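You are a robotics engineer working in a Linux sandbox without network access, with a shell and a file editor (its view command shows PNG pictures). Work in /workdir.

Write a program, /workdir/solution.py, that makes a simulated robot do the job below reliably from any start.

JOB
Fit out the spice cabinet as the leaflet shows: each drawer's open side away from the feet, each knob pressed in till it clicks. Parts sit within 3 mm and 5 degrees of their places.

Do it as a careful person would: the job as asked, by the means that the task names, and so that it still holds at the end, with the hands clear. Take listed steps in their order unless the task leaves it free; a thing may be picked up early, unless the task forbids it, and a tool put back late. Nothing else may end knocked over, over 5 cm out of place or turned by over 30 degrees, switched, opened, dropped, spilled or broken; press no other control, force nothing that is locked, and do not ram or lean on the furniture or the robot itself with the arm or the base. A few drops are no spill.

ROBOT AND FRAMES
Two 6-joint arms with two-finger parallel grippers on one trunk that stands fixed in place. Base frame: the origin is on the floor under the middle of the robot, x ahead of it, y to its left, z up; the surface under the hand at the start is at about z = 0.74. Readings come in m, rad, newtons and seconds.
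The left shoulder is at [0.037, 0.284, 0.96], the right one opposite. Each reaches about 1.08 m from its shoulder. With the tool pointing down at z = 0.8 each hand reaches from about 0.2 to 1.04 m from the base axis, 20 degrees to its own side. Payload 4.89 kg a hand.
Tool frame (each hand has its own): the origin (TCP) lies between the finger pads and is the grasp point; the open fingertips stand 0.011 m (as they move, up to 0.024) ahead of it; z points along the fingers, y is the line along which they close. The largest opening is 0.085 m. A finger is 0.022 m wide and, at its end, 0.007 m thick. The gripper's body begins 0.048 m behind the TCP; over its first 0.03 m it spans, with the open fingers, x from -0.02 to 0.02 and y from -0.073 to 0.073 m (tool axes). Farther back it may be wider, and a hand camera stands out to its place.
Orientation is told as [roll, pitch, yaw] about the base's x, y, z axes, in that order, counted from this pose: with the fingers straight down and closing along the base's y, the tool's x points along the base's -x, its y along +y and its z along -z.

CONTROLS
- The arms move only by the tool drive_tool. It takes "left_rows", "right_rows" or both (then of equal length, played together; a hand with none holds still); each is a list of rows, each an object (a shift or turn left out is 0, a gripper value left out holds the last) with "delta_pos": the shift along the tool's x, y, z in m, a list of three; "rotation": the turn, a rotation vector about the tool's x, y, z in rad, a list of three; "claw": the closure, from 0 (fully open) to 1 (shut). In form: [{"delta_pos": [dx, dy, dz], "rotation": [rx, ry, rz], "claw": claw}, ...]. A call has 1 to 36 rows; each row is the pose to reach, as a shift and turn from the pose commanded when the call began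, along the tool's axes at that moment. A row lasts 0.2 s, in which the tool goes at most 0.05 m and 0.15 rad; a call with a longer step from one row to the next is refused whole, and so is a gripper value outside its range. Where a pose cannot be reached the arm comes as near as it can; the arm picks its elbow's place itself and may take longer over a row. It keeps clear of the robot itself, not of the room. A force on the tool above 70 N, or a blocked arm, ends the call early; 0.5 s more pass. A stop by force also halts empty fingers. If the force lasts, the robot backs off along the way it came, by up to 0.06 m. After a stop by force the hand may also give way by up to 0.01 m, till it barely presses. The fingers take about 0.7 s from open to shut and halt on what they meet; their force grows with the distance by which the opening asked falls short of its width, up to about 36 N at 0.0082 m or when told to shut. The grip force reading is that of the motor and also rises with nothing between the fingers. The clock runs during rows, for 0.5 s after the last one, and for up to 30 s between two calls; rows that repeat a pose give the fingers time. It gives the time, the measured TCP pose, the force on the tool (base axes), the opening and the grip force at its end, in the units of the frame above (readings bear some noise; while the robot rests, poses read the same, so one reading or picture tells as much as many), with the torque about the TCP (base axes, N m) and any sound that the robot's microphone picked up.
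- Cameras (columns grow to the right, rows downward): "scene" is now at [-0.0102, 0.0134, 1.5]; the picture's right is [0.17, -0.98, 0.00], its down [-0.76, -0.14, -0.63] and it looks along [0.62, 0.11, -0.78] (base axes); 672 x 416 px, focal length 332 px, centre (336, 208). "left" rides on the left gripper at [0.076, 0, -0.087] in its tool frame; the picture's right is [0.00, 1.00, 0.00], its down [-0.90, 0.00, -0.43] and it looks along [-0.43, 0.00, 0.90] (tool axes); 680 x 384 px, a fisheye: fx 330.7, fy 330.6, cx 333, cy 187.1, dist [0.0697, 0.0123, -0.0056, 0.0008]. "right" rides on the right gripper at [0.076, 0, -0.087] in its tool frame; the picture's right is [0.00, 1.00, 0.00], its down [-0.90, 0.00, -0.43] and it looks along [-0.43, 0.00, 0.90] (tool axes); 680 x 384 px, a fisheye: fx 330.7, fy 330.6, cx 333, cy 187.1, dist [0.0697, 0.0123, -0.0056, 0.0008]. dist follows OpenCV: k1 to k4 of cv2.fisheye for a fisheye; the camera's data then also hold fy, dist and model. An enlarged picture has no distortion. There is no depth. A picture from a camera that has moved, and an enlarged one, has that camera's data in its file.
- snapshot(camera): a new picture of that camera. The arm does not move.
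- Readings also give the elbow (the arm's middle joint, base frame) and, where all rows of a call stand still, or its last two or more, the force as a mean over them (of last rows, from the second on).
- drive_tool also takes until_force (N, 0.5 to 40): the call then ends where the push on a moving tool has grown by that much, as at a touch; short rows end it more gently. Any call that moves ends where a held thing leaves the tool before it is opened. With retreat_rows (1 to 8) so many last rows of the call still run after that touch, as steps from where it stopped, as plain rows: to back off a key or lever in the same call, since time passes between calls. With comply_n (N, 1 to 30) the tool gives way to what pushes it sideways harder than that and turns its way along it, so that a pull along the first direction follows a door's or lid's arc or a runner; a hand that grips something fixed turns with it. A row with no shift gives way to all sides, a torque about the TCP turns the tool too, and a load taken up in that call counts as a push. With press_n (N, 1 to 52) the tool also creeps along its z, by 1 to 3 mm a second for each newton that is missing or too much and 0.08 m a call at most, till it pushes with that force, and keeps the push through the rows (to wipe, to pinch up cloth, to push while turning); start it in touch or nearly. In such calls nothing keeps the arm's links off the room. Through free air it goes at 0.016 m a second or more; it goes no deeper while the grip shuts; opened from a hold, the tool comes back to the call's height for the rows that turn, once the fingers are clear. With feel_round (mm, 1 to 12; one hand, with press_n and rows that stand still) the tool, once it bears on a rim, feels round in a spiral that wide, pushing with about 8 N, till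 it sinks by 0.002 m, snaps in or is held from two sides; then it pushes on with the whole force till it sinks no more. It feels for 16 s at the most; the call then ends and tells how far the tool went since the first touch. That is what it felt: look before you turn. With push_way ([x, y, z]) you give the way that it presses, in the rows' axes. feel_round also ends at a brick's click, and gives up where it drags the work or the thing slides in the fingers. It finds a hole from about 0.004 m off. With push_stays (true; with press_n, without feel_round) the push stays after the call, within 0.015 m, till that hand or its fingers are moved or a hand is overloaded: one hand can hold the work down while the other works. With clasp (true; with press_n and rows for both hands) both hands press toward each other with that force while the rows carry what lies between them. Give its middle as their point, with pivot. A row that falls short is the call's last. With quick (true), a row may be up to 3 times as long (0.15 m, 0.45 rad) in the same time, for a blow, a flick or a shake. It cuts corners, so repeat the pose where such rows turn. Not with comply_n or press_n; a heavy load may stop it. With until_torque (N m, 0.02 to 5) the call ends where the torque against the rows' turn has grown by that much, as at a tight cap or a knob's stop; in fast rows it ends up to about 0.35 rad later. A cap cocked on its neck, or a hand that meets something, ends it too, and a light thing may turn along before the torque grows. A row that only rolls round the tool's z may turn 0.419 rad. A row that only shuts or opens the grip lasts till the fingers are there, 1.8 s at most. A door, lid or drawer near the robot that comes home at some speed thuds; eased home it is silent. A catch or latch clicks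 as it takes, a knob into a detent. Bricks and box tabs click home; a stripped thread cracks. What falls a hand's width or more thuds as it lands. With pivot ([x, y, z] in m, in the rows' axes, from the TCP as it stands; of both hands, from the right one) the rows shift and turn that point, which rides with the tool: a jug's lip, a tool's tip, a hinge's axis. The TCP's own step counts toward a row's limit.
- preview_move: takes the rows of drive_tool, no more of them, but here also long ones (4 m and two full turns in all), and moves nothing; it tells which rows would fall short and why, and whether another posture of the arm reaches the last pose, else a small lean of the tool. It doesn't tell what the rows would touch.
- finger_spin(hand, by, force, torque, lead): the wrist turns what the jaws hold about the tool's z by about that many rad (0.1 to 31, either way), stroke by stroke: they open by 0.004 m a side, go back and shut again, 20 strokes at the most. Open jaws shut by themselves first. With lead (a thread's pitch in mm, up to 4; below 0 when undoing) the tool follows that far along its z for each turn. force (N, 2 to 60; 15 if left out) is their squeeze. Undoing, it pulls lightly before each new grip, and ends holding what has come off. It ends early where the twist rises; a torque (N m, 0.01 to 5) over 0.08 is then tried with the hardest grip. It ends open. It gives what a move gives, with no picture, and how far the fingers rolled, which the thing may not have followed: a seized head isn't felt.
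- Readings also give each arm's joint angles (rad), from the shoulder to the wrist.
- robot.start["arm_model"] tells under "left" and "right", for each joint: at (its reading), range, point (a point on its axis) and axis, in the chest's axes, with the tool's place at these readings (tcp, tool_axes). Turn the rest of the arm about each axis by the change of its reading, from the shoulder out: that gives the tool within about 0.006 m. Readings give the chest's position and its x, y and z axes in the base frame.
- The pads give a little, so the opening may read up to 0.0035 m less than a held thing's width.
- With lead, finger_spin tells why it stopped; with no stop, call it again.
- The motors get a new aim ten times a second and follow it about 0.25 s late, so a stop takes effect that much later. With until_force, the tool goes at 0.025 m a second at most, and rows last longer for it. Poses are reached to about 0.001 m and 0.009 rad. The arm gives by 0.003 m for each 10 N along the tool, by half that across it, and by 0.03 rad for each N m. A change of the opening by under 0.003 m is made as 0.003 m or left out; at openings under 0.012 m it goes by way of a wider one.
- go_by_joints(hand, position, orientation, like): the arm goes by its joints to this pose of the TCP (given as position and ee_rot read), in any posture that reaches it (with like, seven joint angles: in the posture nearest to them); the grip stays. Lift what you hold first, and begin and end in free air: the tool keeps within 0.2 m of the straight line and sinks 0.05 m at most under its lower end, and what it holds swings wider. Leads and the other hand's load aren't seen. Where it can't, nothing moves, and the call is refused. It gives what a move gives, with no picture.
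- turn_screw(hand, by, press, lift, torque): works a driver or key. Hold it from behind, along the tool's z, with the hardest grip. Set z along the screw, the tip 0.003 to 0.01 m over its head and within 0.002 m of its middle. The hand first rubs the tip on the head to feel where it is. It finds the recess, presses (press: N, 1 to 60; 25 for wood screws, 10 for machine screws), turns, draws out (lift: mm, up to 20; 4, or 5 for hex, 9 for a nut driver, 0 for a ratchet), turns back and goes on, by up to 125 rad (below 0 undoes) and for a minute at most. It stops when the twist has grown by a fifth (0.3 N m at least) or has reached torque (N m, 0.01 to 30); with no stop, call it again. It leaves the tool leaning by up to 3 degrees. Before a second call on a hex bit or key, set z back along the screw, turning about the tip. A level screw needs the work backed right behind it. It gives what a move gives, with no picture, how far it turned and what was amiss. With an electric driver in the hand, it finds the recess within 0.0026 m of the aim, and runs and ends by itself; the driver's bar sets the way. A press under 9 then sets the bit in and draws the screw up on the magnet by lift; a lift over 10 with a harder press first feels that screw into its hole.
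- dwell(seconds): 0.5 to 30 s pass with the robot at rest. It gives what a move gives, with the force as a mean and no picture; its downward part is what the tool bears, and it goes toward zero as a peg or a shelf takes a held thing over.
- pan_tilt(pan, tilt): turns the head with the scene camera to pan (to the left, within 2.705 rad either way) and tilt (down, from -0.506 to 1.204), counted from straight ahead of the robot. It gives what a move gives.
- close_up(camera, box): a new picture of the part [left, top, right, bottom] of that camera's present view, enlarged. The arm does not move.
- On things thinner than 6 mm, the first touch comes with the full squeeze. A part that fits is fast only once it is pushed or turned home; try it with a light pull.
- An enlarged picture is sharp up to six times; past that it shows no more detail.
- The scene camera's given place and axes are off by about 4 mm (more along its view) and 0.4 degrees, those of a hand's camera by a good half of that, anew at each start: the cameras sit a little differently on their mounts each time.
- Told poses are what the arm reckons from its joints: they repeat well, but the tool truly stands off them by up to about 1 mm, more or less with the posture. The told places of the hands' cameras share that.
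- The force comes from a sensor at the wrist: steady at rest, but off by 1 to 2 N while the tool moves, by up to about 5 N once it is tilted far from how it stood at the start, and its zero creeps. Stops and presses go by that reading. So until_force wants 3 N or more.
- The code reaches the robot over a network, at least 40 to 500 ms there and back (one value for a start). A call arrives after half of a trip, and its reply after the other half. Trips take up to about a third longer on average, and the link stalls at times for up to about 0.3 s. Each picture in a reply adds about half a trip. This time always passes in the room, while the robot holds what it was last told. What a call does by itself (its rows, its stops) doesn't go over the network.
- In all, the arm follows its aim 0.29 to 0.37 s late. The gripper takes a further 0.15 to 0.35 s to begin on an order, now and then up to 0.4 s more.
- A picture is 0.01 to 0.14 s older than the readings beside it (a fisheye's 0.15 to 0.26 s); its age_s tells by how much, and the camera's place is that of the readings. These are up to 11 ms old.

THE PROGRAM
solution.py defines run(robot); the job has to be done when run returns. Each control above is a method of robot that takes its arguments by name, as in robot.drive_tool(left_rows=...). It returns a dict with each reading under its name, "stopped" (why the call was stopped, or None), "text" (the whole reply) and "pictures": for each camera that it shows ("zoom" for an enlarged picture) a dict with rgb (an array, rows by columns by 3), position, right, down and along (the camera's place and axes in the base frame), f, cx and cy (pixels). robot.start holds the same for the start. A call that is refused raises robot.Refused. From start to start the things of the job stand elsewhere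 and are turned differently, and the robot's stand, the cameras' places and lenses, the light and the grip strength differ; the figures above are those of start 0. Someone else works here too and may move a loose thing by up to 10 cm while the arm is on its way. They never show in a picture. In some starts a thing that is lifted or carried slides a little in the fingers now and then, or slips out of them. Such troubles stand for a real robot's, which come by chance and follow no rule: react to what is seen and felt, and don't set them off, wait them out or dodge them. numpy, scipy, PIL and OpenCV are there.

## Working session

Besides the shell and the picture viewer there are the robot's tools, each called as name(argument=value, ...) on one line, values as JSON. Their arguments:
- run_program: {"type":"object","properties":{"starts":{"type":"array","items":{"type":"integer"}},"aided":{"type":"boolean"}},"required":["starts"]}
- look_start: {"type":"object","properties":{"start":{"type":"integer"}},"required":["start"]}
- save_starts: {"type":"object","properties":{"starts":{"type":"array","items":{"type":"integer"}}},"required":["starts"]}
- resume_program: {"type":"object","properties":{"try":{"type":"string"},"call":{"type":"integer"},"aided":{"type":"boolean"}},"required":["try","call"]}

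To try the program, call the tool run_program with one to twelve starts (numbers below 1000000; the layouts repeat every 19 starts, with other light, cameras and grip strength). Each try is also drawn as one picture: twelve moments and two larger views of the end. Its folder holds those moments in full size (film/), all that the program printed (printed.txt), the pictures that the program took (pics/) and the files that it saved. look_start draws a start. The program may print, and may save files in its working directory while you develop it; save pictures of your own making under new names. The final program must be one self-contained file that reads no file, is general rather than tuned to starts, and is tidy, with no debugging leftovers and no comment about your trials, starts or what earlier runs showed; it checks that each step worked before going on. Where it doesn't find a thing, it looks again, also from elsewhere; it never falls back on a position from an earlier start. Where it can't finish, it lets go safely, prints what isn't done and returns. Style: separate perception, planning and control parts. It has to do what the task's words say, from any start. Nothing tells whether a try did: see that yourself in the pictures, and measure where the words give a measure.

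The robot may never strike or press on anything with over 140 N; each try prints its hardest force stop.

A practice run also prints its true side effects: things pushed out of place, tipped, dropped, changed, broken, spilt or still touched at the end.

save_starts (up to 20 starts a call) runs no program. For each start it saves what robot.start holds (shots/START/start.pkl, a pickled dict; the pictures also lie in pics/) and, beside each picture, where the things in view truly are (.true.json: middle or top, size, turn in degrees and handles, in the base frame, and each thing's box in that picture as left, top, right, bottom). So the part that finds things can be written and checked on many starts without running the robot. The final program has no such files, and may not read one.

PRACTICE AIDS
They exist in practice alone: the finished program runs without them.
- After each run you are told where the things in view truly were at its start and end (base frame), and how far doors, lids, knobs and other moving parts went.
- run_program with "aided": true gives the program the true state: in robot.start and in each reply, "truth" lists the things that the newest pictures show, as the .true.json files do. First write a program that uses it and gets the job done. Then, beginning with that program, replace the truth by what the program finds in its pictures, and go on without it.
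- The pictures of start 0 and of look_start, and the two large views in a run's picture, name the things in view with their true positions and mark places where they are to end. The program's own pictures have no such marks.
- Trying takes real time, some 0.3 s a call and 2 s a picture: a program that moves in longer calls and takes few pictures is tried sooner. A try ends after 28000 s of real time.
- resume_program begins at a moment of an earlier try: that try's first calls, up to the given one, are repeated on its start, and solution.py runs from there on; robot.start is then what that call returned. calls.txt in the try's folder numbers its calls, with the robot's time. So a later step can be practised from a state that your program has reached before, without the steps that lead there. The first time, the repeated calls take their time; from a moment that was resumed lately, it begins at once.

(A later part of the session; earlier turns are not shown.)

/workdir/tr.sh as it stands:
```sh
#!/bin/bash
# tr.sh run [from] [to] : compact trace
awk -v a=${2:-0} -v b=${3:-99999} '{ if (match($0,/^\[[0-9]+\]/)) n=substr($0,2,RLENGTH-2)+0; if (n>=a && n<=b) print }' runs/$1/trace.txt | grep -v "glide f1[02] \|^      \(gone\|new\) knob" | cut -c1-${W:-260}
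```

run_program(starts=[4,5,6,7,8,9], aided=true)

```text
start 4: the program ran to its end; ended at 1060 s after 584 calls; force stops 0; side effects: none; picture: runs/016_start4/film.png
truly, at the start (base frame, m): three-groove shelf middle [0.735, -0.275, 0.784], turned -90.0 degrees; one-groove shelf middle [0.675, -0.275, 0.784], turned -90.0 degrees; partition middle [0.595, -0.205, 0.784], turned -90.0 degrees; partition middle [0.595, -0.275, 0.784], turned -90.0 degrees; partition middle [0.595, -0.345, 0.784], turned -90.0 degrees; small spice drawer middle [0.725, 0.368, 0.787], turned -90.0 degrees; small spice drawer middle [0.725, 0.275, 0.787], turned -90.0 degrees; small spice drawer middle [0.808, 0.078, 0.784], turned -164.0 degrees; medium spice drawer middle [0.625, 0.34, 0.787], turned -90.0 degrees; medium spice drawer middle [0.611, 0.218, 0.787], turned 47.0 degrees; long spice drawer middle [0.479, 0.304, 0.787], turned -103.0 degrees; peg knob middle [0.465, -0.019, 0.76], turned 52.0 degrees; peg knob middle [0.606, -0.163, 0.76], turned 11.0 degrees; peg knob middle [0.49, -0.174, 0.761], turned -168.0 degrees; peg knob middle [0.555, -0.16, 0.76], turned 45.0 degrees; peg knob middle [0.538, -0.332, 0.76], turned 23.0 degrees
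truly, at the end (base frame, m): three-groove shelf middle [0.602, 0.002, 0.79], turned 90.0 degrees; one-groove shelf middle [0.7, 0.178, 0.845], turned -177.0 degrees; partition middle [0.588, -0.209, 0.784], turned -90.0 degrees; partition middle [0.595, -0.275, 0.784], turned -90.0 degrees; partition middle [0.595, -0.345, 0.784], turned -90.0 degrees; small spice drawer middle [0.725, 0.368, 0.787], turned -90.0 degrees; small spice drawer middle [0.725, 0.275, 0.787], turned -90.0 degrees; small spice drawer middle [0.809, 0.078, 0.784], turned -165.0 degrees; medium spice drawer middle [0.625, 0.34, 0.787], turned -90.0 degrees; medium spice drawer middle [0.611, 0.218, 0.787], turned 47.0 degrees; long spice drawer middle [0.479, 0.304, 0.787], turned -103.0 degrees; peg knob middle [0.465, -0.019, 0.76], turned 52.0 degrees; peg knob middle [0.607, -0.163, 0.76], turned 11.0 degrees; peg knob middle [0.49, -0.174, 0.761], turned -133.0 degrees; peg knob middle [0.555, -0.159, 0.76], turned 45.0 degrees; peg knob middle [0.538, -0.332, 0.76], turned 23.0 degrees
the one-groove shelf has slipped from the fingers
the one-groove shelf has slipped from the fingers
the right arm was stopped: stopped in row 3 (right hand): the held thing left the tool; the commanded pose is now the measured one
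the one-groove shelf does not go in
Not fitted: 1 x three-groove shelf, 3 x partition, 1 x long drawer, 2 x medium drawer, 3 x small drawer, 6 x knob

start 5: the program ran to its end; ended at 1862 s after 790 calls; force stops 0; side effects: sc drawer5 on the floor; picture: runs/016_start5/film.png
truly, at the start (base frame, m): three-groove shelf middle [0.585, -0.275, 0.784], turned -90.0 degrees; one-groove shelf middle [0.525, -0.275, 0.784], turned -90.0 degrees; partition middle [0.445, -0.205, 0.784], turned -90.0 degrees; partition middle [0.445, -0.275, 0.784], turned -90.0 degrees; partition middle [0.445, -0.345, 0.784], turned -90.0 degrees; small spice drawer middle [0.575, 0.368, 0.787], turned -90.0 degrees; small spice drawer middle [0.575, 0.275, 0.787], turned -90.0 degrees; small spice drawer middle [0.667, 0.07, 0.778], turned -95.0 degrees; medium spice drawer middle [0.475, 0.34, 0.787], turned -90.0 degrees; medium spice drawer middle [0.475, 0.21, 0.787], turned -90.0 degrees; long spice drawer middle [0.375, 0.265, 0.787], turned -90.0 degrees; peg knob middle [0.336, -0.098, 0.76], turned 72.0 degrees; peg knob middle [0.492, -0.158, 0.76], turned -114.0 degrees; peg knob middle [0.442, -0.152, 0.76], turned 152.0 degrees; peg knob middle [0.408, -0.237, 0.76], turned 97.0 degrees; peg knob middle [0.389, -0.334, 0.76], turned 4.0 degrees
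truly, at the end (base frame, m): three-groove shelf middle [0.508, 0.0, 0.79], turned -90.0 degrees; one-groove shelf middle [0.452, 0.0, 0.79], turned -90.0 degrees; partition middle [0.537, -0.032, 0.79], turned 90.0 degrees; partition middle [0.536, 0.032, 0.79], turned -90.0 degrees; partition middle [0.48, 0.001, 0.79], turned -90.0 degrees; small spice drawer middle [0.536, 0.001, 0.795], turned -90.0 degrees; small spice drawer middle [0.536, -0.064, 0.795], turned -90.0 degrees; small spice drawer middle [0.536, 0.064, 0.795], turned -90.0 degrees; medium spice drawer middle [0.48, 0.049, 0.795], turned -90.0 degrees; medium spice drawer middle [0.48, -0.048, 0.795], turned -90.0 degrees; long spice drawer middle [0.185, 0.279, 0.024], turned -72.0 degrees; peg knob middle [0.34, -0.096, 0.76], turned -7.0 degrees; peg knob middle [0.494, -0.162, 0.76], turned -35.0 degrees; peg knob middle [0.441, -0.148, 0.76], turned 73.0 degrees; peg knob middle [0.404, -0.235, 0.76], turned 175.0 degrees; peg knob middle [0.391, -0.331, 0.76], turned 83.0 degrees
the long drawer has slipped from the fingers
the long drawer has slipped from the fingers
the medium drawer did not come up: stopped in row 3 (left hand): the held thing left the tool; the commanded pose is now the measured one
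the medium drawer has slipped from the fingers
Not fitted: 1 x long drawer, 6 x knob

start 6: the program ran to its end; ended at 203 s after 102 calls; force stops 0; side effects: none; picture: runs/016_start6/film.png
truly, at the start (base frame, m): three-groove shelf middle [0.685, -0.275, 0.784], turned -90.0 degrees; one-groove shelf middle [0.625, -0.275, 0.784], turned -90.0 degrees; partition middle [0.545, -0.205, 0.784], turned -90.0 degrees; partition middle [0.545, -0.275, 0.784], turned -90.0 degrees; partition middle [0.545, -0.345, 0.784], turned -90.0 degrees; small spice drawer middle [0.635, 0.372, 0.787], turned -2.0 degrees; small spice drawer middle [0.649, 0.278, 0.787], turned -109.0 degrees; small spice drawer middle [0.77, 0.057, 0.781], turned -64.0 degrees; medium spice drawer middle [0.425, 0.324, 0.787], turned -92.0 degrees; medium spice drawer middle [0.551, 0.204, 0.787], turned 167.0 degrees; long spice drawer middle [0.423, 0.168, 0.787], turned -85.0 degrees; peg knob middle [0.439, -0.169, 0.76], turned 64.0 degrees; peg knob middle [0.489, -0.223, 0.76], turned 127.0 degrees; peg knob middle [0.412, -0.236, 0.76], turned 78.0 degrees; peg knob middle [0.572, -0.143, 0.76], turned 20.0 degrees; peg knob middle [0.726, -0.269, 0.76], turned 30.0 degrees
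truly, at the end (base frame, m): three-groove shelf middle [0.58, -0.024, 0.8], turned -95.0 degrees; one-groove shelf middle [0.625, -0.275, 0.784], turned -90.0 degrees; partition middle [0.545, -0.205, 0.784], turned -90.0 degrees; partition middle [0.545, -0.275, 0.784], turned -90.0 degrees; partition middle [0.545, -0.345, 0.784], turned -90.0 degrees; small spice drawer middle [0.635, 0.372, 0.787], turned -2.0 degrees; small spice drawer middle [0.649, 0.278, 0.787], turned -109.0 degrees; small spice drawer middle [0.77, 0.057, 0.781], turned -64.0 degrees; medium spice drawer middle [0.425, 0.324, 0.787], turned -92.0 degrees; medium spice drawer middle [0.551, 0.204, 0.787], turned 167.0 degrees; long spice drawer middle [0.423, 0.168, 0.787], turned -85.0 degrees; peg knob middle [0.439, -0.169, 0.76], turned 63.0 degrees; peg knob middle [0.489, -0.223, 0.76], turned 127.0 degrees; peg knob middle [0.412, -0.236, 0.76], turned 78.0 degrees; peg knob middle [0.572, -0.143, 0.76], turned 20.0 degrees; peg knob middle [0.726, -0.269, 0.76], turned 30.0 degrees
the three-groove shelf has slipped from the fingers
the three-groove shelf has slipped from the fingers
the three-groove shelf is not in its seat
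Not fitted: 1 x one-groove shelf, 1 x three-groove shelf, 3 x partition, 1 x long drawer, 2 x medium drawer, 3 x small drawer, 6 x knob

start 7: the program ran to its end; ended at 2005 s after 1018 calls; force stops 0; side effects: none; picture: runs/016_start7/film.png
truly, at the start (base frame, m): three-groove shelf middle [0.735, -0.225, 0.784], turned -90.0 degrees; one-groove shelf middle [0.675, -0.225, 0.784], turned -90.0 degrees; partition middle [0.595, -0.155, 0.784], turned -90.0 degrees; partition middle [0.595, -0.225, 0.784], turned -90.0 degrees; partition middle [0.595, -0.295, 0.784], turned -90.0 degrees; small spice drawer middle [0.695, 0.42, 0.787], turned 101.0 degrees; small spice drawer middle [0.725, 0.325, 0.787], turned -90.0 degrees; small spice drawer middle [0.786, 0.034, 0.787], turned -118.0 degrees; medium spice drawer middle [0.625, 0.39, 0.787], turned -90.0 degrees; medium spice drawer middle [0.625, 0.26, 0.787], turned -90.0 degrees; long spice drawer middle [0.472, 0.245, 0.787], turned 93.0 degrees; peg knob middle [0.672, -0.1, 0.76], turned -56.0 degrees; peg knob middle [0.492, -0.009, 0.76], turned 49.0 degrees; peg knob middle [0.577, -0.196, 0.76], turned -105.0 degrees; peg knob middle [0.479, -0.151, 0.76], turned 11.0 degrees; peg knob middle [0.597, -0.105, 0.76], turned -29.0 degrees
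truly, at the end (base frame, m): three-groove shelf middle [0.658, 0.05, 0.79], turned -90.0 degrees; one-groove shelf middle [0.602, 0.05, 0.79], turned -90.0 degrees; partition middle [0.687, 0.082, 0.79], turned -90.0 degrees; partition middle [0.63, 0.05, 0.79], turned 90.0 degrees; partition middle [0.686, 0.018, 0.79], turned -90.0 degrees; small spice drawer middle [0.687, -0.014, 0.795], turned -90.0 degrees; small spice drawer middle [0.686, 0.114, 0.795], turned -90.0 degrees; small spice drawer middle [0.686, 0.051, 0.795], turned -90.0 degrees; medium spice drawer middle [0.63, 0.003, 0.795], turned -90.0 degrees; medium spice drawer middle [0.63, 0.098, 0.795], turned -90.0 degrees; long spice drawer middle [0.574, 0.051, 0.795], turned -90.0 degrees; peg knob middle [0.686, 0.051, 0.841], turned -168.0 degrees; peg knob middle [0.539, 0.244, 0.76], turned -85.0 degrees; peg knob middle [0.63, 0.003, 0.841], turned 78.0 degrees; peg knob middle [0.482, -0.147, 0.76], turned 90.0 degrees; peg knob middle [0.686, 0.114, 0.841], turned -32.0 degrees
the knob is not where it was seen
the knob is not where it was seen
the knob is not where it was seen
the knob is not where it was seen
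the knob is not where it was seen
the knob is not where it was seen
the knob is not where it was seen
the fingers did not get hold of the knob
the knob is not where it was seen
the knob is not where it was seen
the knob is not where it was seen
the knob is not where it was seen
the knob is not where it was seen
the knob is not where it was seen
the knob is not where it was seen
the knob is not where it was seen
the knob is not where it was seen
the knob is not where it was seen
the knob is not where it was seen
the knob is not where it was seen
the knob is not where it was seen
the knob is not where it was seen
the knob is not where it was seen
the knob is not where it was seen
the knob is not where it was seen
the knob is not where it was seen
the knob is not where it was seen
the knob is not where it was seen
the knob is not where it was seen
the knob is not where it was seen
the knob is not where it was seen
the knob is not where it was seen
the knob is not where it was seen
the knob is not where it was seen
the knob is not where it was seen
the knob is not where it was seen
the knob is not where it was seen
Not fitted: 2 x knob

start 8: the program ran to its end; ended at 1666 s after 822 calls; force stops 0; side effects: none; picture: runs/016_start8/film.png
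truly, at the start (base frame, m): three-groove shelf middle [0.735, -0.225, 0.784], turned -90.0 degrees; one-groove shelf middle [0.675, -0.225, 0.784], turned -90.0 degrees; partition middle [0.595, -0.155, 0.784], turned -90.0 degrees; partition middle [0.595, -0.225, 0.784], turned -90.0 degrees; partition middle [0.595, -0.295, 0.784], turned -90.0 degrees; small spice drawer middle [0.698, 0.426, 0.787], turned 110.0 degrees; small spice drawer middle [0.725, 0.325, 0.787], turned -90.0 degrees; small spice drawer middle [0.78, 0.125, 0.787], turned -77.0 degrees; medium spice drawer middle [0.625, 0.39, 0.787], turned -90.0 degrees; medium spice drawer middle [0.632, 0.241, 0.787], turned 31.0 degrees; long spice drawer middle [0.483, 0.254, 0.787], turned -90.0 degrees; peg knob middle [0.466, -0.104, 0.76], turned 9.0 degrees; peg knob middle [0.487, -0.224, 0.76], turned 81.0 degrees; peg knob middle [0.489, -0.025, 0.76], turned 32.0 degrees; peg knob middle [0.588, -0.183, 0.76], turned -12.0 degrees; peg knob middle [0.51, -0.288, 0.767], turned -90.0 degrees
truly, at the end (base frame, m): three-groove shelf middle [0.66, 0.05, 0.79], turned -90.0 degrees; one-groove shelf middle [0.604, 0.051, 0.79], turned -90.0 degrees; partition middle [0.688, 0.082, 0.79], turned -90.0 degrees; partition middle [0.688, 0.018, 0.79], turned -90.0 degrees; partition middle [0.632, 0.051, 0.79], turned -91.0 degrees; small spice drawer middle [0.688, 0.114, 0.795], turned -90.0 degrees; small spice drawer middle [0.688, -0.014, 0.795], turned -90.0 degrees; small spice drawer middle [0.688, 0.05, 0.795], turned -90.0 degrees; medium spice drawer middle [0.632, 0.002, 0.795], turned -90.0 degrees; medium spice drawer middle [0.632, 0.098, 0.795], turned -91.0 degrees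; long spice drawer middle [0.576, 0.052, 0.795], turned -90.0 degrees; peg knob middle [0.632, 0.002, 0.841], turned 139.0 degrees; peg knob middle [0.576, 0.052, 0.841], turned 127.0 degrees; peg knob middle [0.688, 0.05, 0.841], turned 176.0 degrees; peg knob middle [0.688, 0.114, 0.841], turned 89.0 degrees; peg knob middle [0.688, -0.014, 0.841], turned -162.0 degrees
The cabinet is fitted out.

start 9: the program ran to its end; ended at 1860 s after 780 calls; force stops 0; side effects: none; picture: runs/016_start9/film.png
truly, at the start (base frame, m): three-groove shelf middle [0.585, -0.125, 0.784], turned -90.0 degrees; one-groove shelf middle [0.525, -0.125, 0.784], turned -90.0 degrees; partition middle [0.445, -0.055, 0.784], turned -90.0 degrees; partition middle [0.445, -0.125, 0.784], turned -90.0 degrees; partition middle [0.445, -0.195, 0.784], turned -90.0 degrees; small spice drawer middle [0.575, 0.518, 0.787], turned -90.0 degrees; small spice drawer middle [0.547, 0.417, 0.787], turned 107.0 degrees; small spice drawer middle [0.675, 0.24, 0.769], turned -178.0 degrees; medium spice drawer middle [0.475, 0.49, 0.787], turned -90.0 degrees; medium spice drawer middle [0.475, 0.36, 0.787], turned -90.0 degrees; long spice drawer middle [0.336, 0.443, 0.787], turned 61.0 degrees; peg knob middle [0.339, 0.182, 0.76], turned -2.0 degrees; peg knob middle [0.331, 0.081, 0.76], turned 38.0 degrees; peg knob middle [0.434, -0.089, 0.76], turned -13.0 degrees; peg knob middle [0.316, -0.166, 0.76], turned -54.0 degrees; peg knob middle [0.385, -0.048, 0.76], turned -97.0 degrees
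truly, at the end (base frame, m): three-groove shelf middle [0.508, 0.15, 0.79], turned -90.0 degrees; one-groove shelf middle [0.452, 0.149, 0.79], turned -90.0 degrees; partition middle [0.536, 0.118, 0.79], turned -90.0 degrees; partition middle [0.536, 0.182, 0.79], turned 90.0 degrees; small spice drawer middle [0.536, 0.213, 0.795], turned -90.0 degrees; small spice drawer middle [0.535, 0.087, 0.795], turned -90.0 degrees; small spice drawer middle [0.674, 0.236, 0.769], turned -178.0 degrees; medium spice drawer middle [0.48, 0.102, 0.795], turned -90.0 degrees; medium spice drawer middle [0.48, 0.198, 0.795], turned -90.0 degrees; long spice drawer middle [0.424, 0.149, 0.795], turned -90.0 degrees; peg knob middle [0.342, 0.186, 0.76], turned 77.0 degrees; peg knob middle [0.336, 0.08, 0.76], turned -41.0 degrees; peg knob middle [0.438, -0.087, 0.76], turned 66.0 degrees; peg knob middle [0.321, -0.167, 0.76], turned 25.0 degrees; peg knob middle [0.383, -0.048, 0.76], turned -166.0 degrees; peg knob middle [0.271, -0.083, 0.749], turned 155.0 degrees
the fingers did not get hold of the small drawer
the fingers did not get hold of the small drawer
the fingers did not get hold of the small drawer
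Not fitted: 1 x small drawer, 6 x knob
```

```bash
cd /workdir; W=230 ./tr.sh 016_start6 50 | grep -v "align"; echo ======; W=230 ./tr.sh 016_start4 50 260 | grep -v "align"
```

```text
[53]  update 2s 
[53]  refine True three-groove shelf [626.0,-275.0,783.0] tilt0.3 b0.89 ~one-groove s e[0.7,0.5,-1.2] tilt0 dyaw179.6
[53] ATTEMPT one-groove shelf [552.0,0.5,823.3] cpu76
[57]  update 1s
[57]  refine True three-groove shelf [685.0,-275.0,783.0] tilt0.3 b0.93 ~three-groove e[0.2,0.5,-1.2] tilt0 dyaw-0.5
[57] ATTEMPT one-groove shelf [552.0,0.5,823.3] cpu77
[61]  update 2s 
[61]  refine True three-groove shelf [685.0,-275.0,783.0] tilt0.2 b0.92 ~three-groove e[0.3,0.4,-1.3] tilt0 dyaw-0.4
[61] ATTEMPT one-groove shelf [552.0,0.5,823.3] cpu79
[65]  update 1s
[65]  refine True three-groove shelf [625.0,-274.0,782.0] tilt0.1 b0.90 ~one-groove s e[0.2,0.7,-1.5] tilt0 dyaw179.6
[65] ATTEMPT one-groove shelf [552.0,0.5,823.3] cpu80
[69]  update 1s
[69]  refine True three-groove shelf [686.0,-274.0,782.0] tilt0.2 b0.92 ~three-groove e[0.5,0.6,-1.5] tilt0 dyaw-0.4
[69] ATTEMPT one-groove shelf [552.0,0.5,823.3] cpu81
[73]  update 1s
[73]  refine True three-groove shelf [625.0,-273.0,783.0] tilt0.3 b0.88 ~one-groove s e[0.4,1.6,-0.7] tilt0 dyaw-0.4
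[73] ATTEMPT one-groove shelf [552.0,0.5,823.3] cpu83
[77]  update 1s
[77]  refine True three-groove shelf [685.0,-274.0,783.0] tilt0.5 b0.94 ~three-groove e[0.4,0.8,-1.5] tilt0 dyaw-0.2
[77] ATTEMPT one-groove shelf [552.0,0.5,823.3] cpu84
[81]  update 1s
[81]  refine True three-groove shelf [626.0,-275.0,783.0] tilt0.4 b0.87 ~one-groove s e[0.7,0.5,-1.2] tilt0 dyaw179.7
[81] ATTEMPT three-groove shelf [608.0,0.2,823.3] cpu85
[85]  update 1s
[85]  refine True three-groove shelf [685.0,-274.0,783.0] tilt0.2 b0.96 ~three-groove e[0.1,0.7,-1.3] tilt0 dyaw-0.4
[85]  take right c0.0 w10 pick0(cam-0.0) place0 rel0.0
[92]    taken gap10.1 refit [0.9,-0.2,0.2][0.4,0.3,0.0] off [0.1,0.0,0.1][0.0,-0.1,0.0]
[93]    ! drive_tool stopped in row 14 (right hand): the held thing left the tool; the commanded pose is now the measured one ['stopped in row 14 (right hand): the held thing left the tool; the commanded pose is now the measured o
[93] MISHAP in insert the three-groove shelf has slipped from the fingers
[93]  RECOVER
[93]  UNLOAD
[94] MISHAP in unload the three-groove shelf has slipped from the fingers
[97]    inspect three-groove shelf [612.0,2.0,788.0] tilt0.1 b0.75 [3.6,2.1,0.0][-0.0,0.1,1.6]
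[100]    pressed -11.8
[100] MISHAP in finish the three-groove shelf is not in its seat
[100]  RECOVER
[102] END cpu86
======
[53]  update 14s 
      gone one-groove shelf [676.0,-275.0,784.0] tilt1.2 b0.88 ~one-groove s e[0.8,0.2,0.3] tilt0 dyaw0.5 
      gone partition [596.0,-344.0,789.0] tilt0.9 b0.83 ~partition e[0.9,1.2,4.7] tilt0 dyaw179.9 
      new one-groove shelf [676.0,-275.0,784.0] tilt1.2 b0.87 ~one-groove s e[0.8,0.0,0.3] tilt0 dyaw0.5 
      new partition [596.0,-344.0,785.0] tilt0.5 b0.85 ~partition e[0.9,1.2,0.6] tilt0 dyaw-0.2 
[53]  refine True one-groove shelf [676.0,-275.0,784.0] tilt1.2 b0.88 ~one-groove s e[0.8,0.2,0.3] tilt0 dyaw0.5
[53]  take right c0.0 w10 pick1(cam-0.0) place0 rel0.0
[58]    taken gap9.9 refit [0.2,0.1,0.1][0.3,0.1,0.1] off [0.2,0.0,0.1][0.0,0.1,0.0]
[59]    ! drive_tool stopped in row 12 (right hand): the held thing left the tool; the commanded pose is now the measured one ['stopped in row 12 (right hand): the held thing left the tool; the commanded pose is now the measured o
[59] MISHAP in insert the one-groove shelf has slipped from the fingers
[59]  RECOVER
[59]  UNLOAD
[60] MISHAP in unload the one-groove shelf has slipped from the fingers
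[65]    inspect None 
[65]  LOOK_ROUND [612.0,-35.0,900.0]
[69]  update 14s 
      new one-groove shelf [644.0,-173.0,794.0] tilt74.0 b0.88 ~one-groove s e[2.3,0.5,-3.1] tilt106 dyaw-130.8
[69] ATTEMPT one-groove shelf [602.6,-0.2,823.7] cpu152
[73]  update 3s 
[73]  refine True three-groove shelf [643.0,-174.0,797.0] tilt73.5 b0.90 ~one-groove s e[0.9,0.1,-0.4] tilt106 dyaw47.8
[73] ATTEMPT one-groove shelf [602.6,-0.2,823.7] cpu156
[77]  update 6s 
      gone three-groove shelf [740.0,-275.0,784.0] tilt7.0 b0.87 ~three-groove e[0.8,0.3,0.2] tilt7 dyaw0.7 
      new three-groove shelf [740.0,-275.0,784.0] tilt7.0 b0.88 ~three-groove e[0.8,-0.1,0.2] tilt7 dyaw0.8 
[77]  refine True three-groove shelf [740.0,-275.0,784.0] tilt7.0 b0.87 ~three-groove e[0.8,0.3,0.2] tilt7 dyaw0.7
[77] ATTEMPT one-groove shelf [602.6,-0.2,823.7] cpu162
[81]  update 6s 
      gone three-groove shelf [739.0,-274.0,784.0] tilt7.1 b0.85 ~three-groove e[0.3,0.5,0.4] tilt7 dyaw0.7 
      new one-groove shelf [739.0,-276.0,784.0] tilt172.9 b0.85 ~three-groove e[0.3,-0.7,0.5] tilt7 dyaw-179.3 
[81]  refine True one-groove shelf [739.0,-273.0,784.0] tilt172.9 b0.86 ~three-groove e[0.3,1.5,0.4] tilt7 dyaw-179.4
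[81]  take right c0.0 w10 pick7(cam+0.0) place0 rel0.0
[87]    taken gap9.9 refit [0.9,0.0,-0.3][0.3,0.3,0.1] off [0.4,0.0,-0.3][0.0,0.0,0.0]
[92]    in_hand [-0.2,-0.9,1.1][-0.5,-0.5,-0.5] one-groove shelf [603.0,-0.0,874.0] tilt178.8 b0.79 ~three-groove e[0.9,-0.2,-1.4] tilt1 dyaw-180.0 ['0.79', '0.97']
[109]    feel True 15 ..-1>-0.3,-0.3,0.2 ..-1>-0.6,-0.9,0.6 ..-1>-1.0,-0.8,0.6 ..-1>-1.2,-0.3,0.9 ..-1>-1.1,-0.4,0.8 ..-1>-0.8,-0.2,0.5 ..-1>-1.0,-2.8,1.8 .-1-1>-0.6,-0.9,0.5 ..-1>-0.2,-0.7,0.5 ..-1>0.2,-0.6,0.6 ..-1>0.2,-0.7,0.9 
[115]    in_hand [-3.6,0.4,-1.7][-0.2,-16.8,-0.1] one-groove shelf [603.0,-4.0,875.0] tilt162.9 b0.85 ~three-groove e[1.3,-3.1,-0.0] tilt17 dyaw-179.6 ['0.85', '0.72']
[119]    in_hand [2.6,0.1,0.9][0.2,0.2,-0.0] one-groove shelf [602.0,2.0,874.0] tilt179.6 b0.71 ~three-groove e[0.9,-0.8,-0.9] tilt1 dyaw-179.4 ['0.71', '0.94']
[135]    feel True 15 ..-1>0.1,0.5,-0.8 ..-1>0.0,0.6,-0.9 ..-1>0.1,0.5,-1.0 ..-1>0.1,0.3,-1.1 ..-1>0.2,0.4,-1.5 ..-1>0.6,0.1,-1.1 ..-1>0.3,-0.2,-1.1 ..-1>0.4,-0.5,-1.0 ..-1>0.5,-0.5,-0.9 ..-1>0.3,-0.3,-0.7 ..-1>0.2,-0.3,-0.6 ..-1>
[139]    ! drive_tool stopped in row 3 (right hand): the held thing left the tool; the commanded pose is now the measured one ['stopped in row 3 (right hand): the held thing left the tool; the commanded pose is now the measured on
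[139] MISHAP in press the right arm was stopped: stopped in row 3 (right hand): the held thing left the tool; the commanded pose is now the measured one
[139]  RECOVER
[140]  LOOK_ROUND [603.0,-0.0,824.0]
[144]  update 8s 
      new partition [593.0,-209.0,786.0] tilt2.0 b0.89 ~partition e[5.2,-0.1,2.1] tilt7 dyaw1.3 
[144] ATTEMPT one-groove shelf [602.7,-0.2,823.7] cpu182
[148]  update 2s 
[148]  refine True three-groove shelf [647.0,-189.0,794.0] tilt75.0 b0.91 ~one-groove s e[1.8,0.9,0.5] tilt105 dyaw48.3
[148] ATTEMPT one-groove shelf [602.7,-0.2,823.7] cpu184
[152]  update 2s 
[152]  refine True three-groove shelf [646.0,-189.0,793.0] tilt75.5 b0.89 ~one-groove s e[1.0,1.2,0.2] tilt105 dyaw49.6
[152] ATTEMPT one-groove shelf [602.7,-0.2,823.7] cpu186
[156]  update 2s 
[156]  refine True three-groove shelf [646.0,-189.0,793.0] tilt75.5 b0.92 ~one-groove s e[1.2,1.1,0.1] tilt105 dyaw49.5
[156] ATTEMPT one-groove shelf [602.7,-0.2,823.7] cpu188
[160]  update 1s
[160]  refine True three-groove shelf [647.0,-189.0,793.0] tilt75.3 b0.93 ~one-groove s e[1.5,1.2,0.5] tilt105 dyaw49.1
[160] ATTEMPT three-groove shelf [658.7,0.3,823.7] cpu189
[164]  update 0s
[164]  refine True three-groove shelf [646.0,-189.0,793.0] tilt75.3 b0.92 ~one-groove s e[1.5,1.4,0.2] tilt105 dyaw49.1
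[164]  take right c4.4 w70 pick30(cam+0.4) place45 rel0.0
[171]    taken gap70.1 refit [0.8,0.1,-3.0][-0.2,0.3,0.1] off [-0.2,0.0,-0.4][-0.0,-0.0,0.0]
[174]    in_hand [0.3,-1.4,-0.8][0.1,-0.2,-0.2] three-groove shelf [701.0,-282.0,869.0] tilt89.7 b0.96 ~one-groove s e[4.5,-1.1,-0.1] tilt90 dyaw-142.9 ['0.96']
[176]    glide f4 left [-0.1,0.0,3.9] F [-1.7 -1.   2.1]
[178]    put down three-groove shelf [701.0,-280.0,846.0] tilt90.2 b1.00
[178] ATTEMPT three-groove shelf [658.7,0.3,823.7] cpu190
[184]  update 13s 
      gone three-groove shelf [699.0,-279.0,844.0] tilt89.3 b0.84 ~one-groove s e[2.8,0.0,-0.8] tilt90 dyaw89.7 
      new one-groove shelf [699.0,-279.0,844.0] tilt90.7 b0.90 ~one-groove s e[2.8,0.0,-0.8] tilt90 dyaw-90.4 
[184]  refine True one-groove shelf [699.0,-279.0,844.0] tilt90.7 b0.91 ~one-groove s e[2.8,0.0,-0.7] tilt90 dyaw-90.2
[184] ATTEMPT three-groove shelf [658.7,0.3,823.7] cpu204
[188]  update 12s 
      gone one-groove shelf [698.0,-278.0,846.0] tilt90.5 b0.82 ~one-groove s e[1.9,0.8,0.5] tilt90 dyaw-90.2 
      new one-groove shelf [698.0,-278.0,846.0] tilt90.5 b0.83 ~one-groove s e[1.9,0.8,0.5] tilt90 dyaw-90.1 
[188]  refine True one-groove shelf [698.0,-278.0,846.0] tilt90.5 b0.82 ~one-groove s e[1.9,0.8,0.6] tilt90 dyaw-90.2
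[188] ATTEMPT three-groove shelf [658.7,0.3,823.7] cpu216
[192]  update 8s 
[192]  refine True one-groove shelf [698.0,-278.0,845.0] tilt90.3 b0.88 ~one-groove s e[1.6,0.5,0.3] tilt90 dyaw-90.1
[192] ATTEMPT three-groove shelf [658.7,0.3,823.7] cpu224
[196]  update 11s 
      gone one-groove shelf [697.0,-279.0,847.0] tilt90.2 b0.86 ~one-groove s e[1.1,0.3,1.5] tilt90 dyaw-90.2 
      new one-groove shelf [698.0,-278.0,845.0] tilt90.2 b0.86 ~one-groove s e[2.1,0.9,0.0] tilt90 dyaw-90.6 
[196]  refine True one-groove shelf [698.0,-278.0,845.0] tilt90.3 b0.86 ~one-groove s e[2.1,0.9,0.0] tilt90 dyaw-90.4
[196] ATTEMPT three-groove shelf [658.7,0.3,823.7] cpu236
[200]  update 8s 
      gone one-groove shelf [698.0,-278.0,845.0] tilt90.4 b0.85 ~one-groove s e[1.7,1.2,0.4] tilt90 dyaw-90.5 
      new one-groove shelf [698.0,-278.0,845.0] tilt89.7 b0.86 ~one-groove s e[1.8,1.2,0.4] tilt90 dyaw-90.7 
[200]  refine True one-groove shelf [698.0,-278.0,845.0] tilt89.6 b0.86 ~one-groove s e[1.7,1.2,0.4] tilt90 dyaw-90.5
[200] ATTEMPT three-groove shelf [658.7,0.3,823.7] cpu245
[204]  update 9s 
      gone one-groove shelf [698.0,-279.0,846.0] tilt89.7 b0.85 ~one-groove s e[1.8,0.5,0.6] tilt90 dyaw-89.9 
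      new one-groove shelf [698.0,-279.0,846.0] tilt89.7 b0.85 ~one-groove s e[1.8,0.5,0.5] tilt90 dyaw-90.1 
[204]  refine True one-groove shelf [698.0,-278.0,846.0] tilt89.6 b0.88 ~one-groove s e[1.7,0.6,0.6] tilt90 dyaw-90.1
[204] ATTEMPT three-groove shelf [658.7,0.3,823.7] cpu254
[208]  update 10s 
      gone one-groove shelf [698.0,-278.0,846.0] tilt89.5 b0.81 ~one-groove s e[1.6,1.0,0.6] tilt90 dyaw-90.4 
      new one-groove shelf [697.0,-278.0,846.0] tilt89.4 b0.79 ~one-groove s e[1.1,0.9,1.5] tilt90 dyaw-90.0 
[208]  refine True one-groove shelf [698.0,-278.0,846.0] tilt89.4 b0.82 ~one-groove s e[1.6,1.0,0.6] tilt90 dyaw-90.5
[208] ATTEMPT one-groove shelf [602.7,-0.2,823.7] cpu264
[212]  update 9s 
      gone one-groove shelf [697.0,-279.0,847.0] tilt89.7 b0.82 ~one-groove s e[1.1,0.2,1.5] tilt90 dyaw-90.0 
      new one-groove shelf [698.0,-278.0,845.0] tilt89.5 b0.86 ~one-groove s e[1.8,0.6,0.3] tilt90 dyaw-90.0 
[212]  refine True one-groove shelf [698.0,-278.0,845.0] tilt89.5 b0.85 ~one-groove s e[1.9,0.7,0.3] tilt90 dyaw-90.0
[212]  take left c8.4 w10 pick61(cam+0.9) place30 rel23.0
[223]    taken gap9.9 refit [0.2,-0.1,-0.7][0.1,0.5,-0.9] off [-0.1,0.0,0.2][-0.0,-0.2,0.0]
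[226]    carcass True [-0.1,1.2,-0.0][-0.0,0.0,-0.5] sup0.99
[228]    in_hand [-0.7,0.3,-0.4][-0.4,-0.6,0.2] one-groove shelf [604.0,0.0,873.0] tilt179.5 b0.98 ~one-groove s e[0.7,0.1,-0.5] tilt0 dyaw0.2 ['0.98', '0.94']
```

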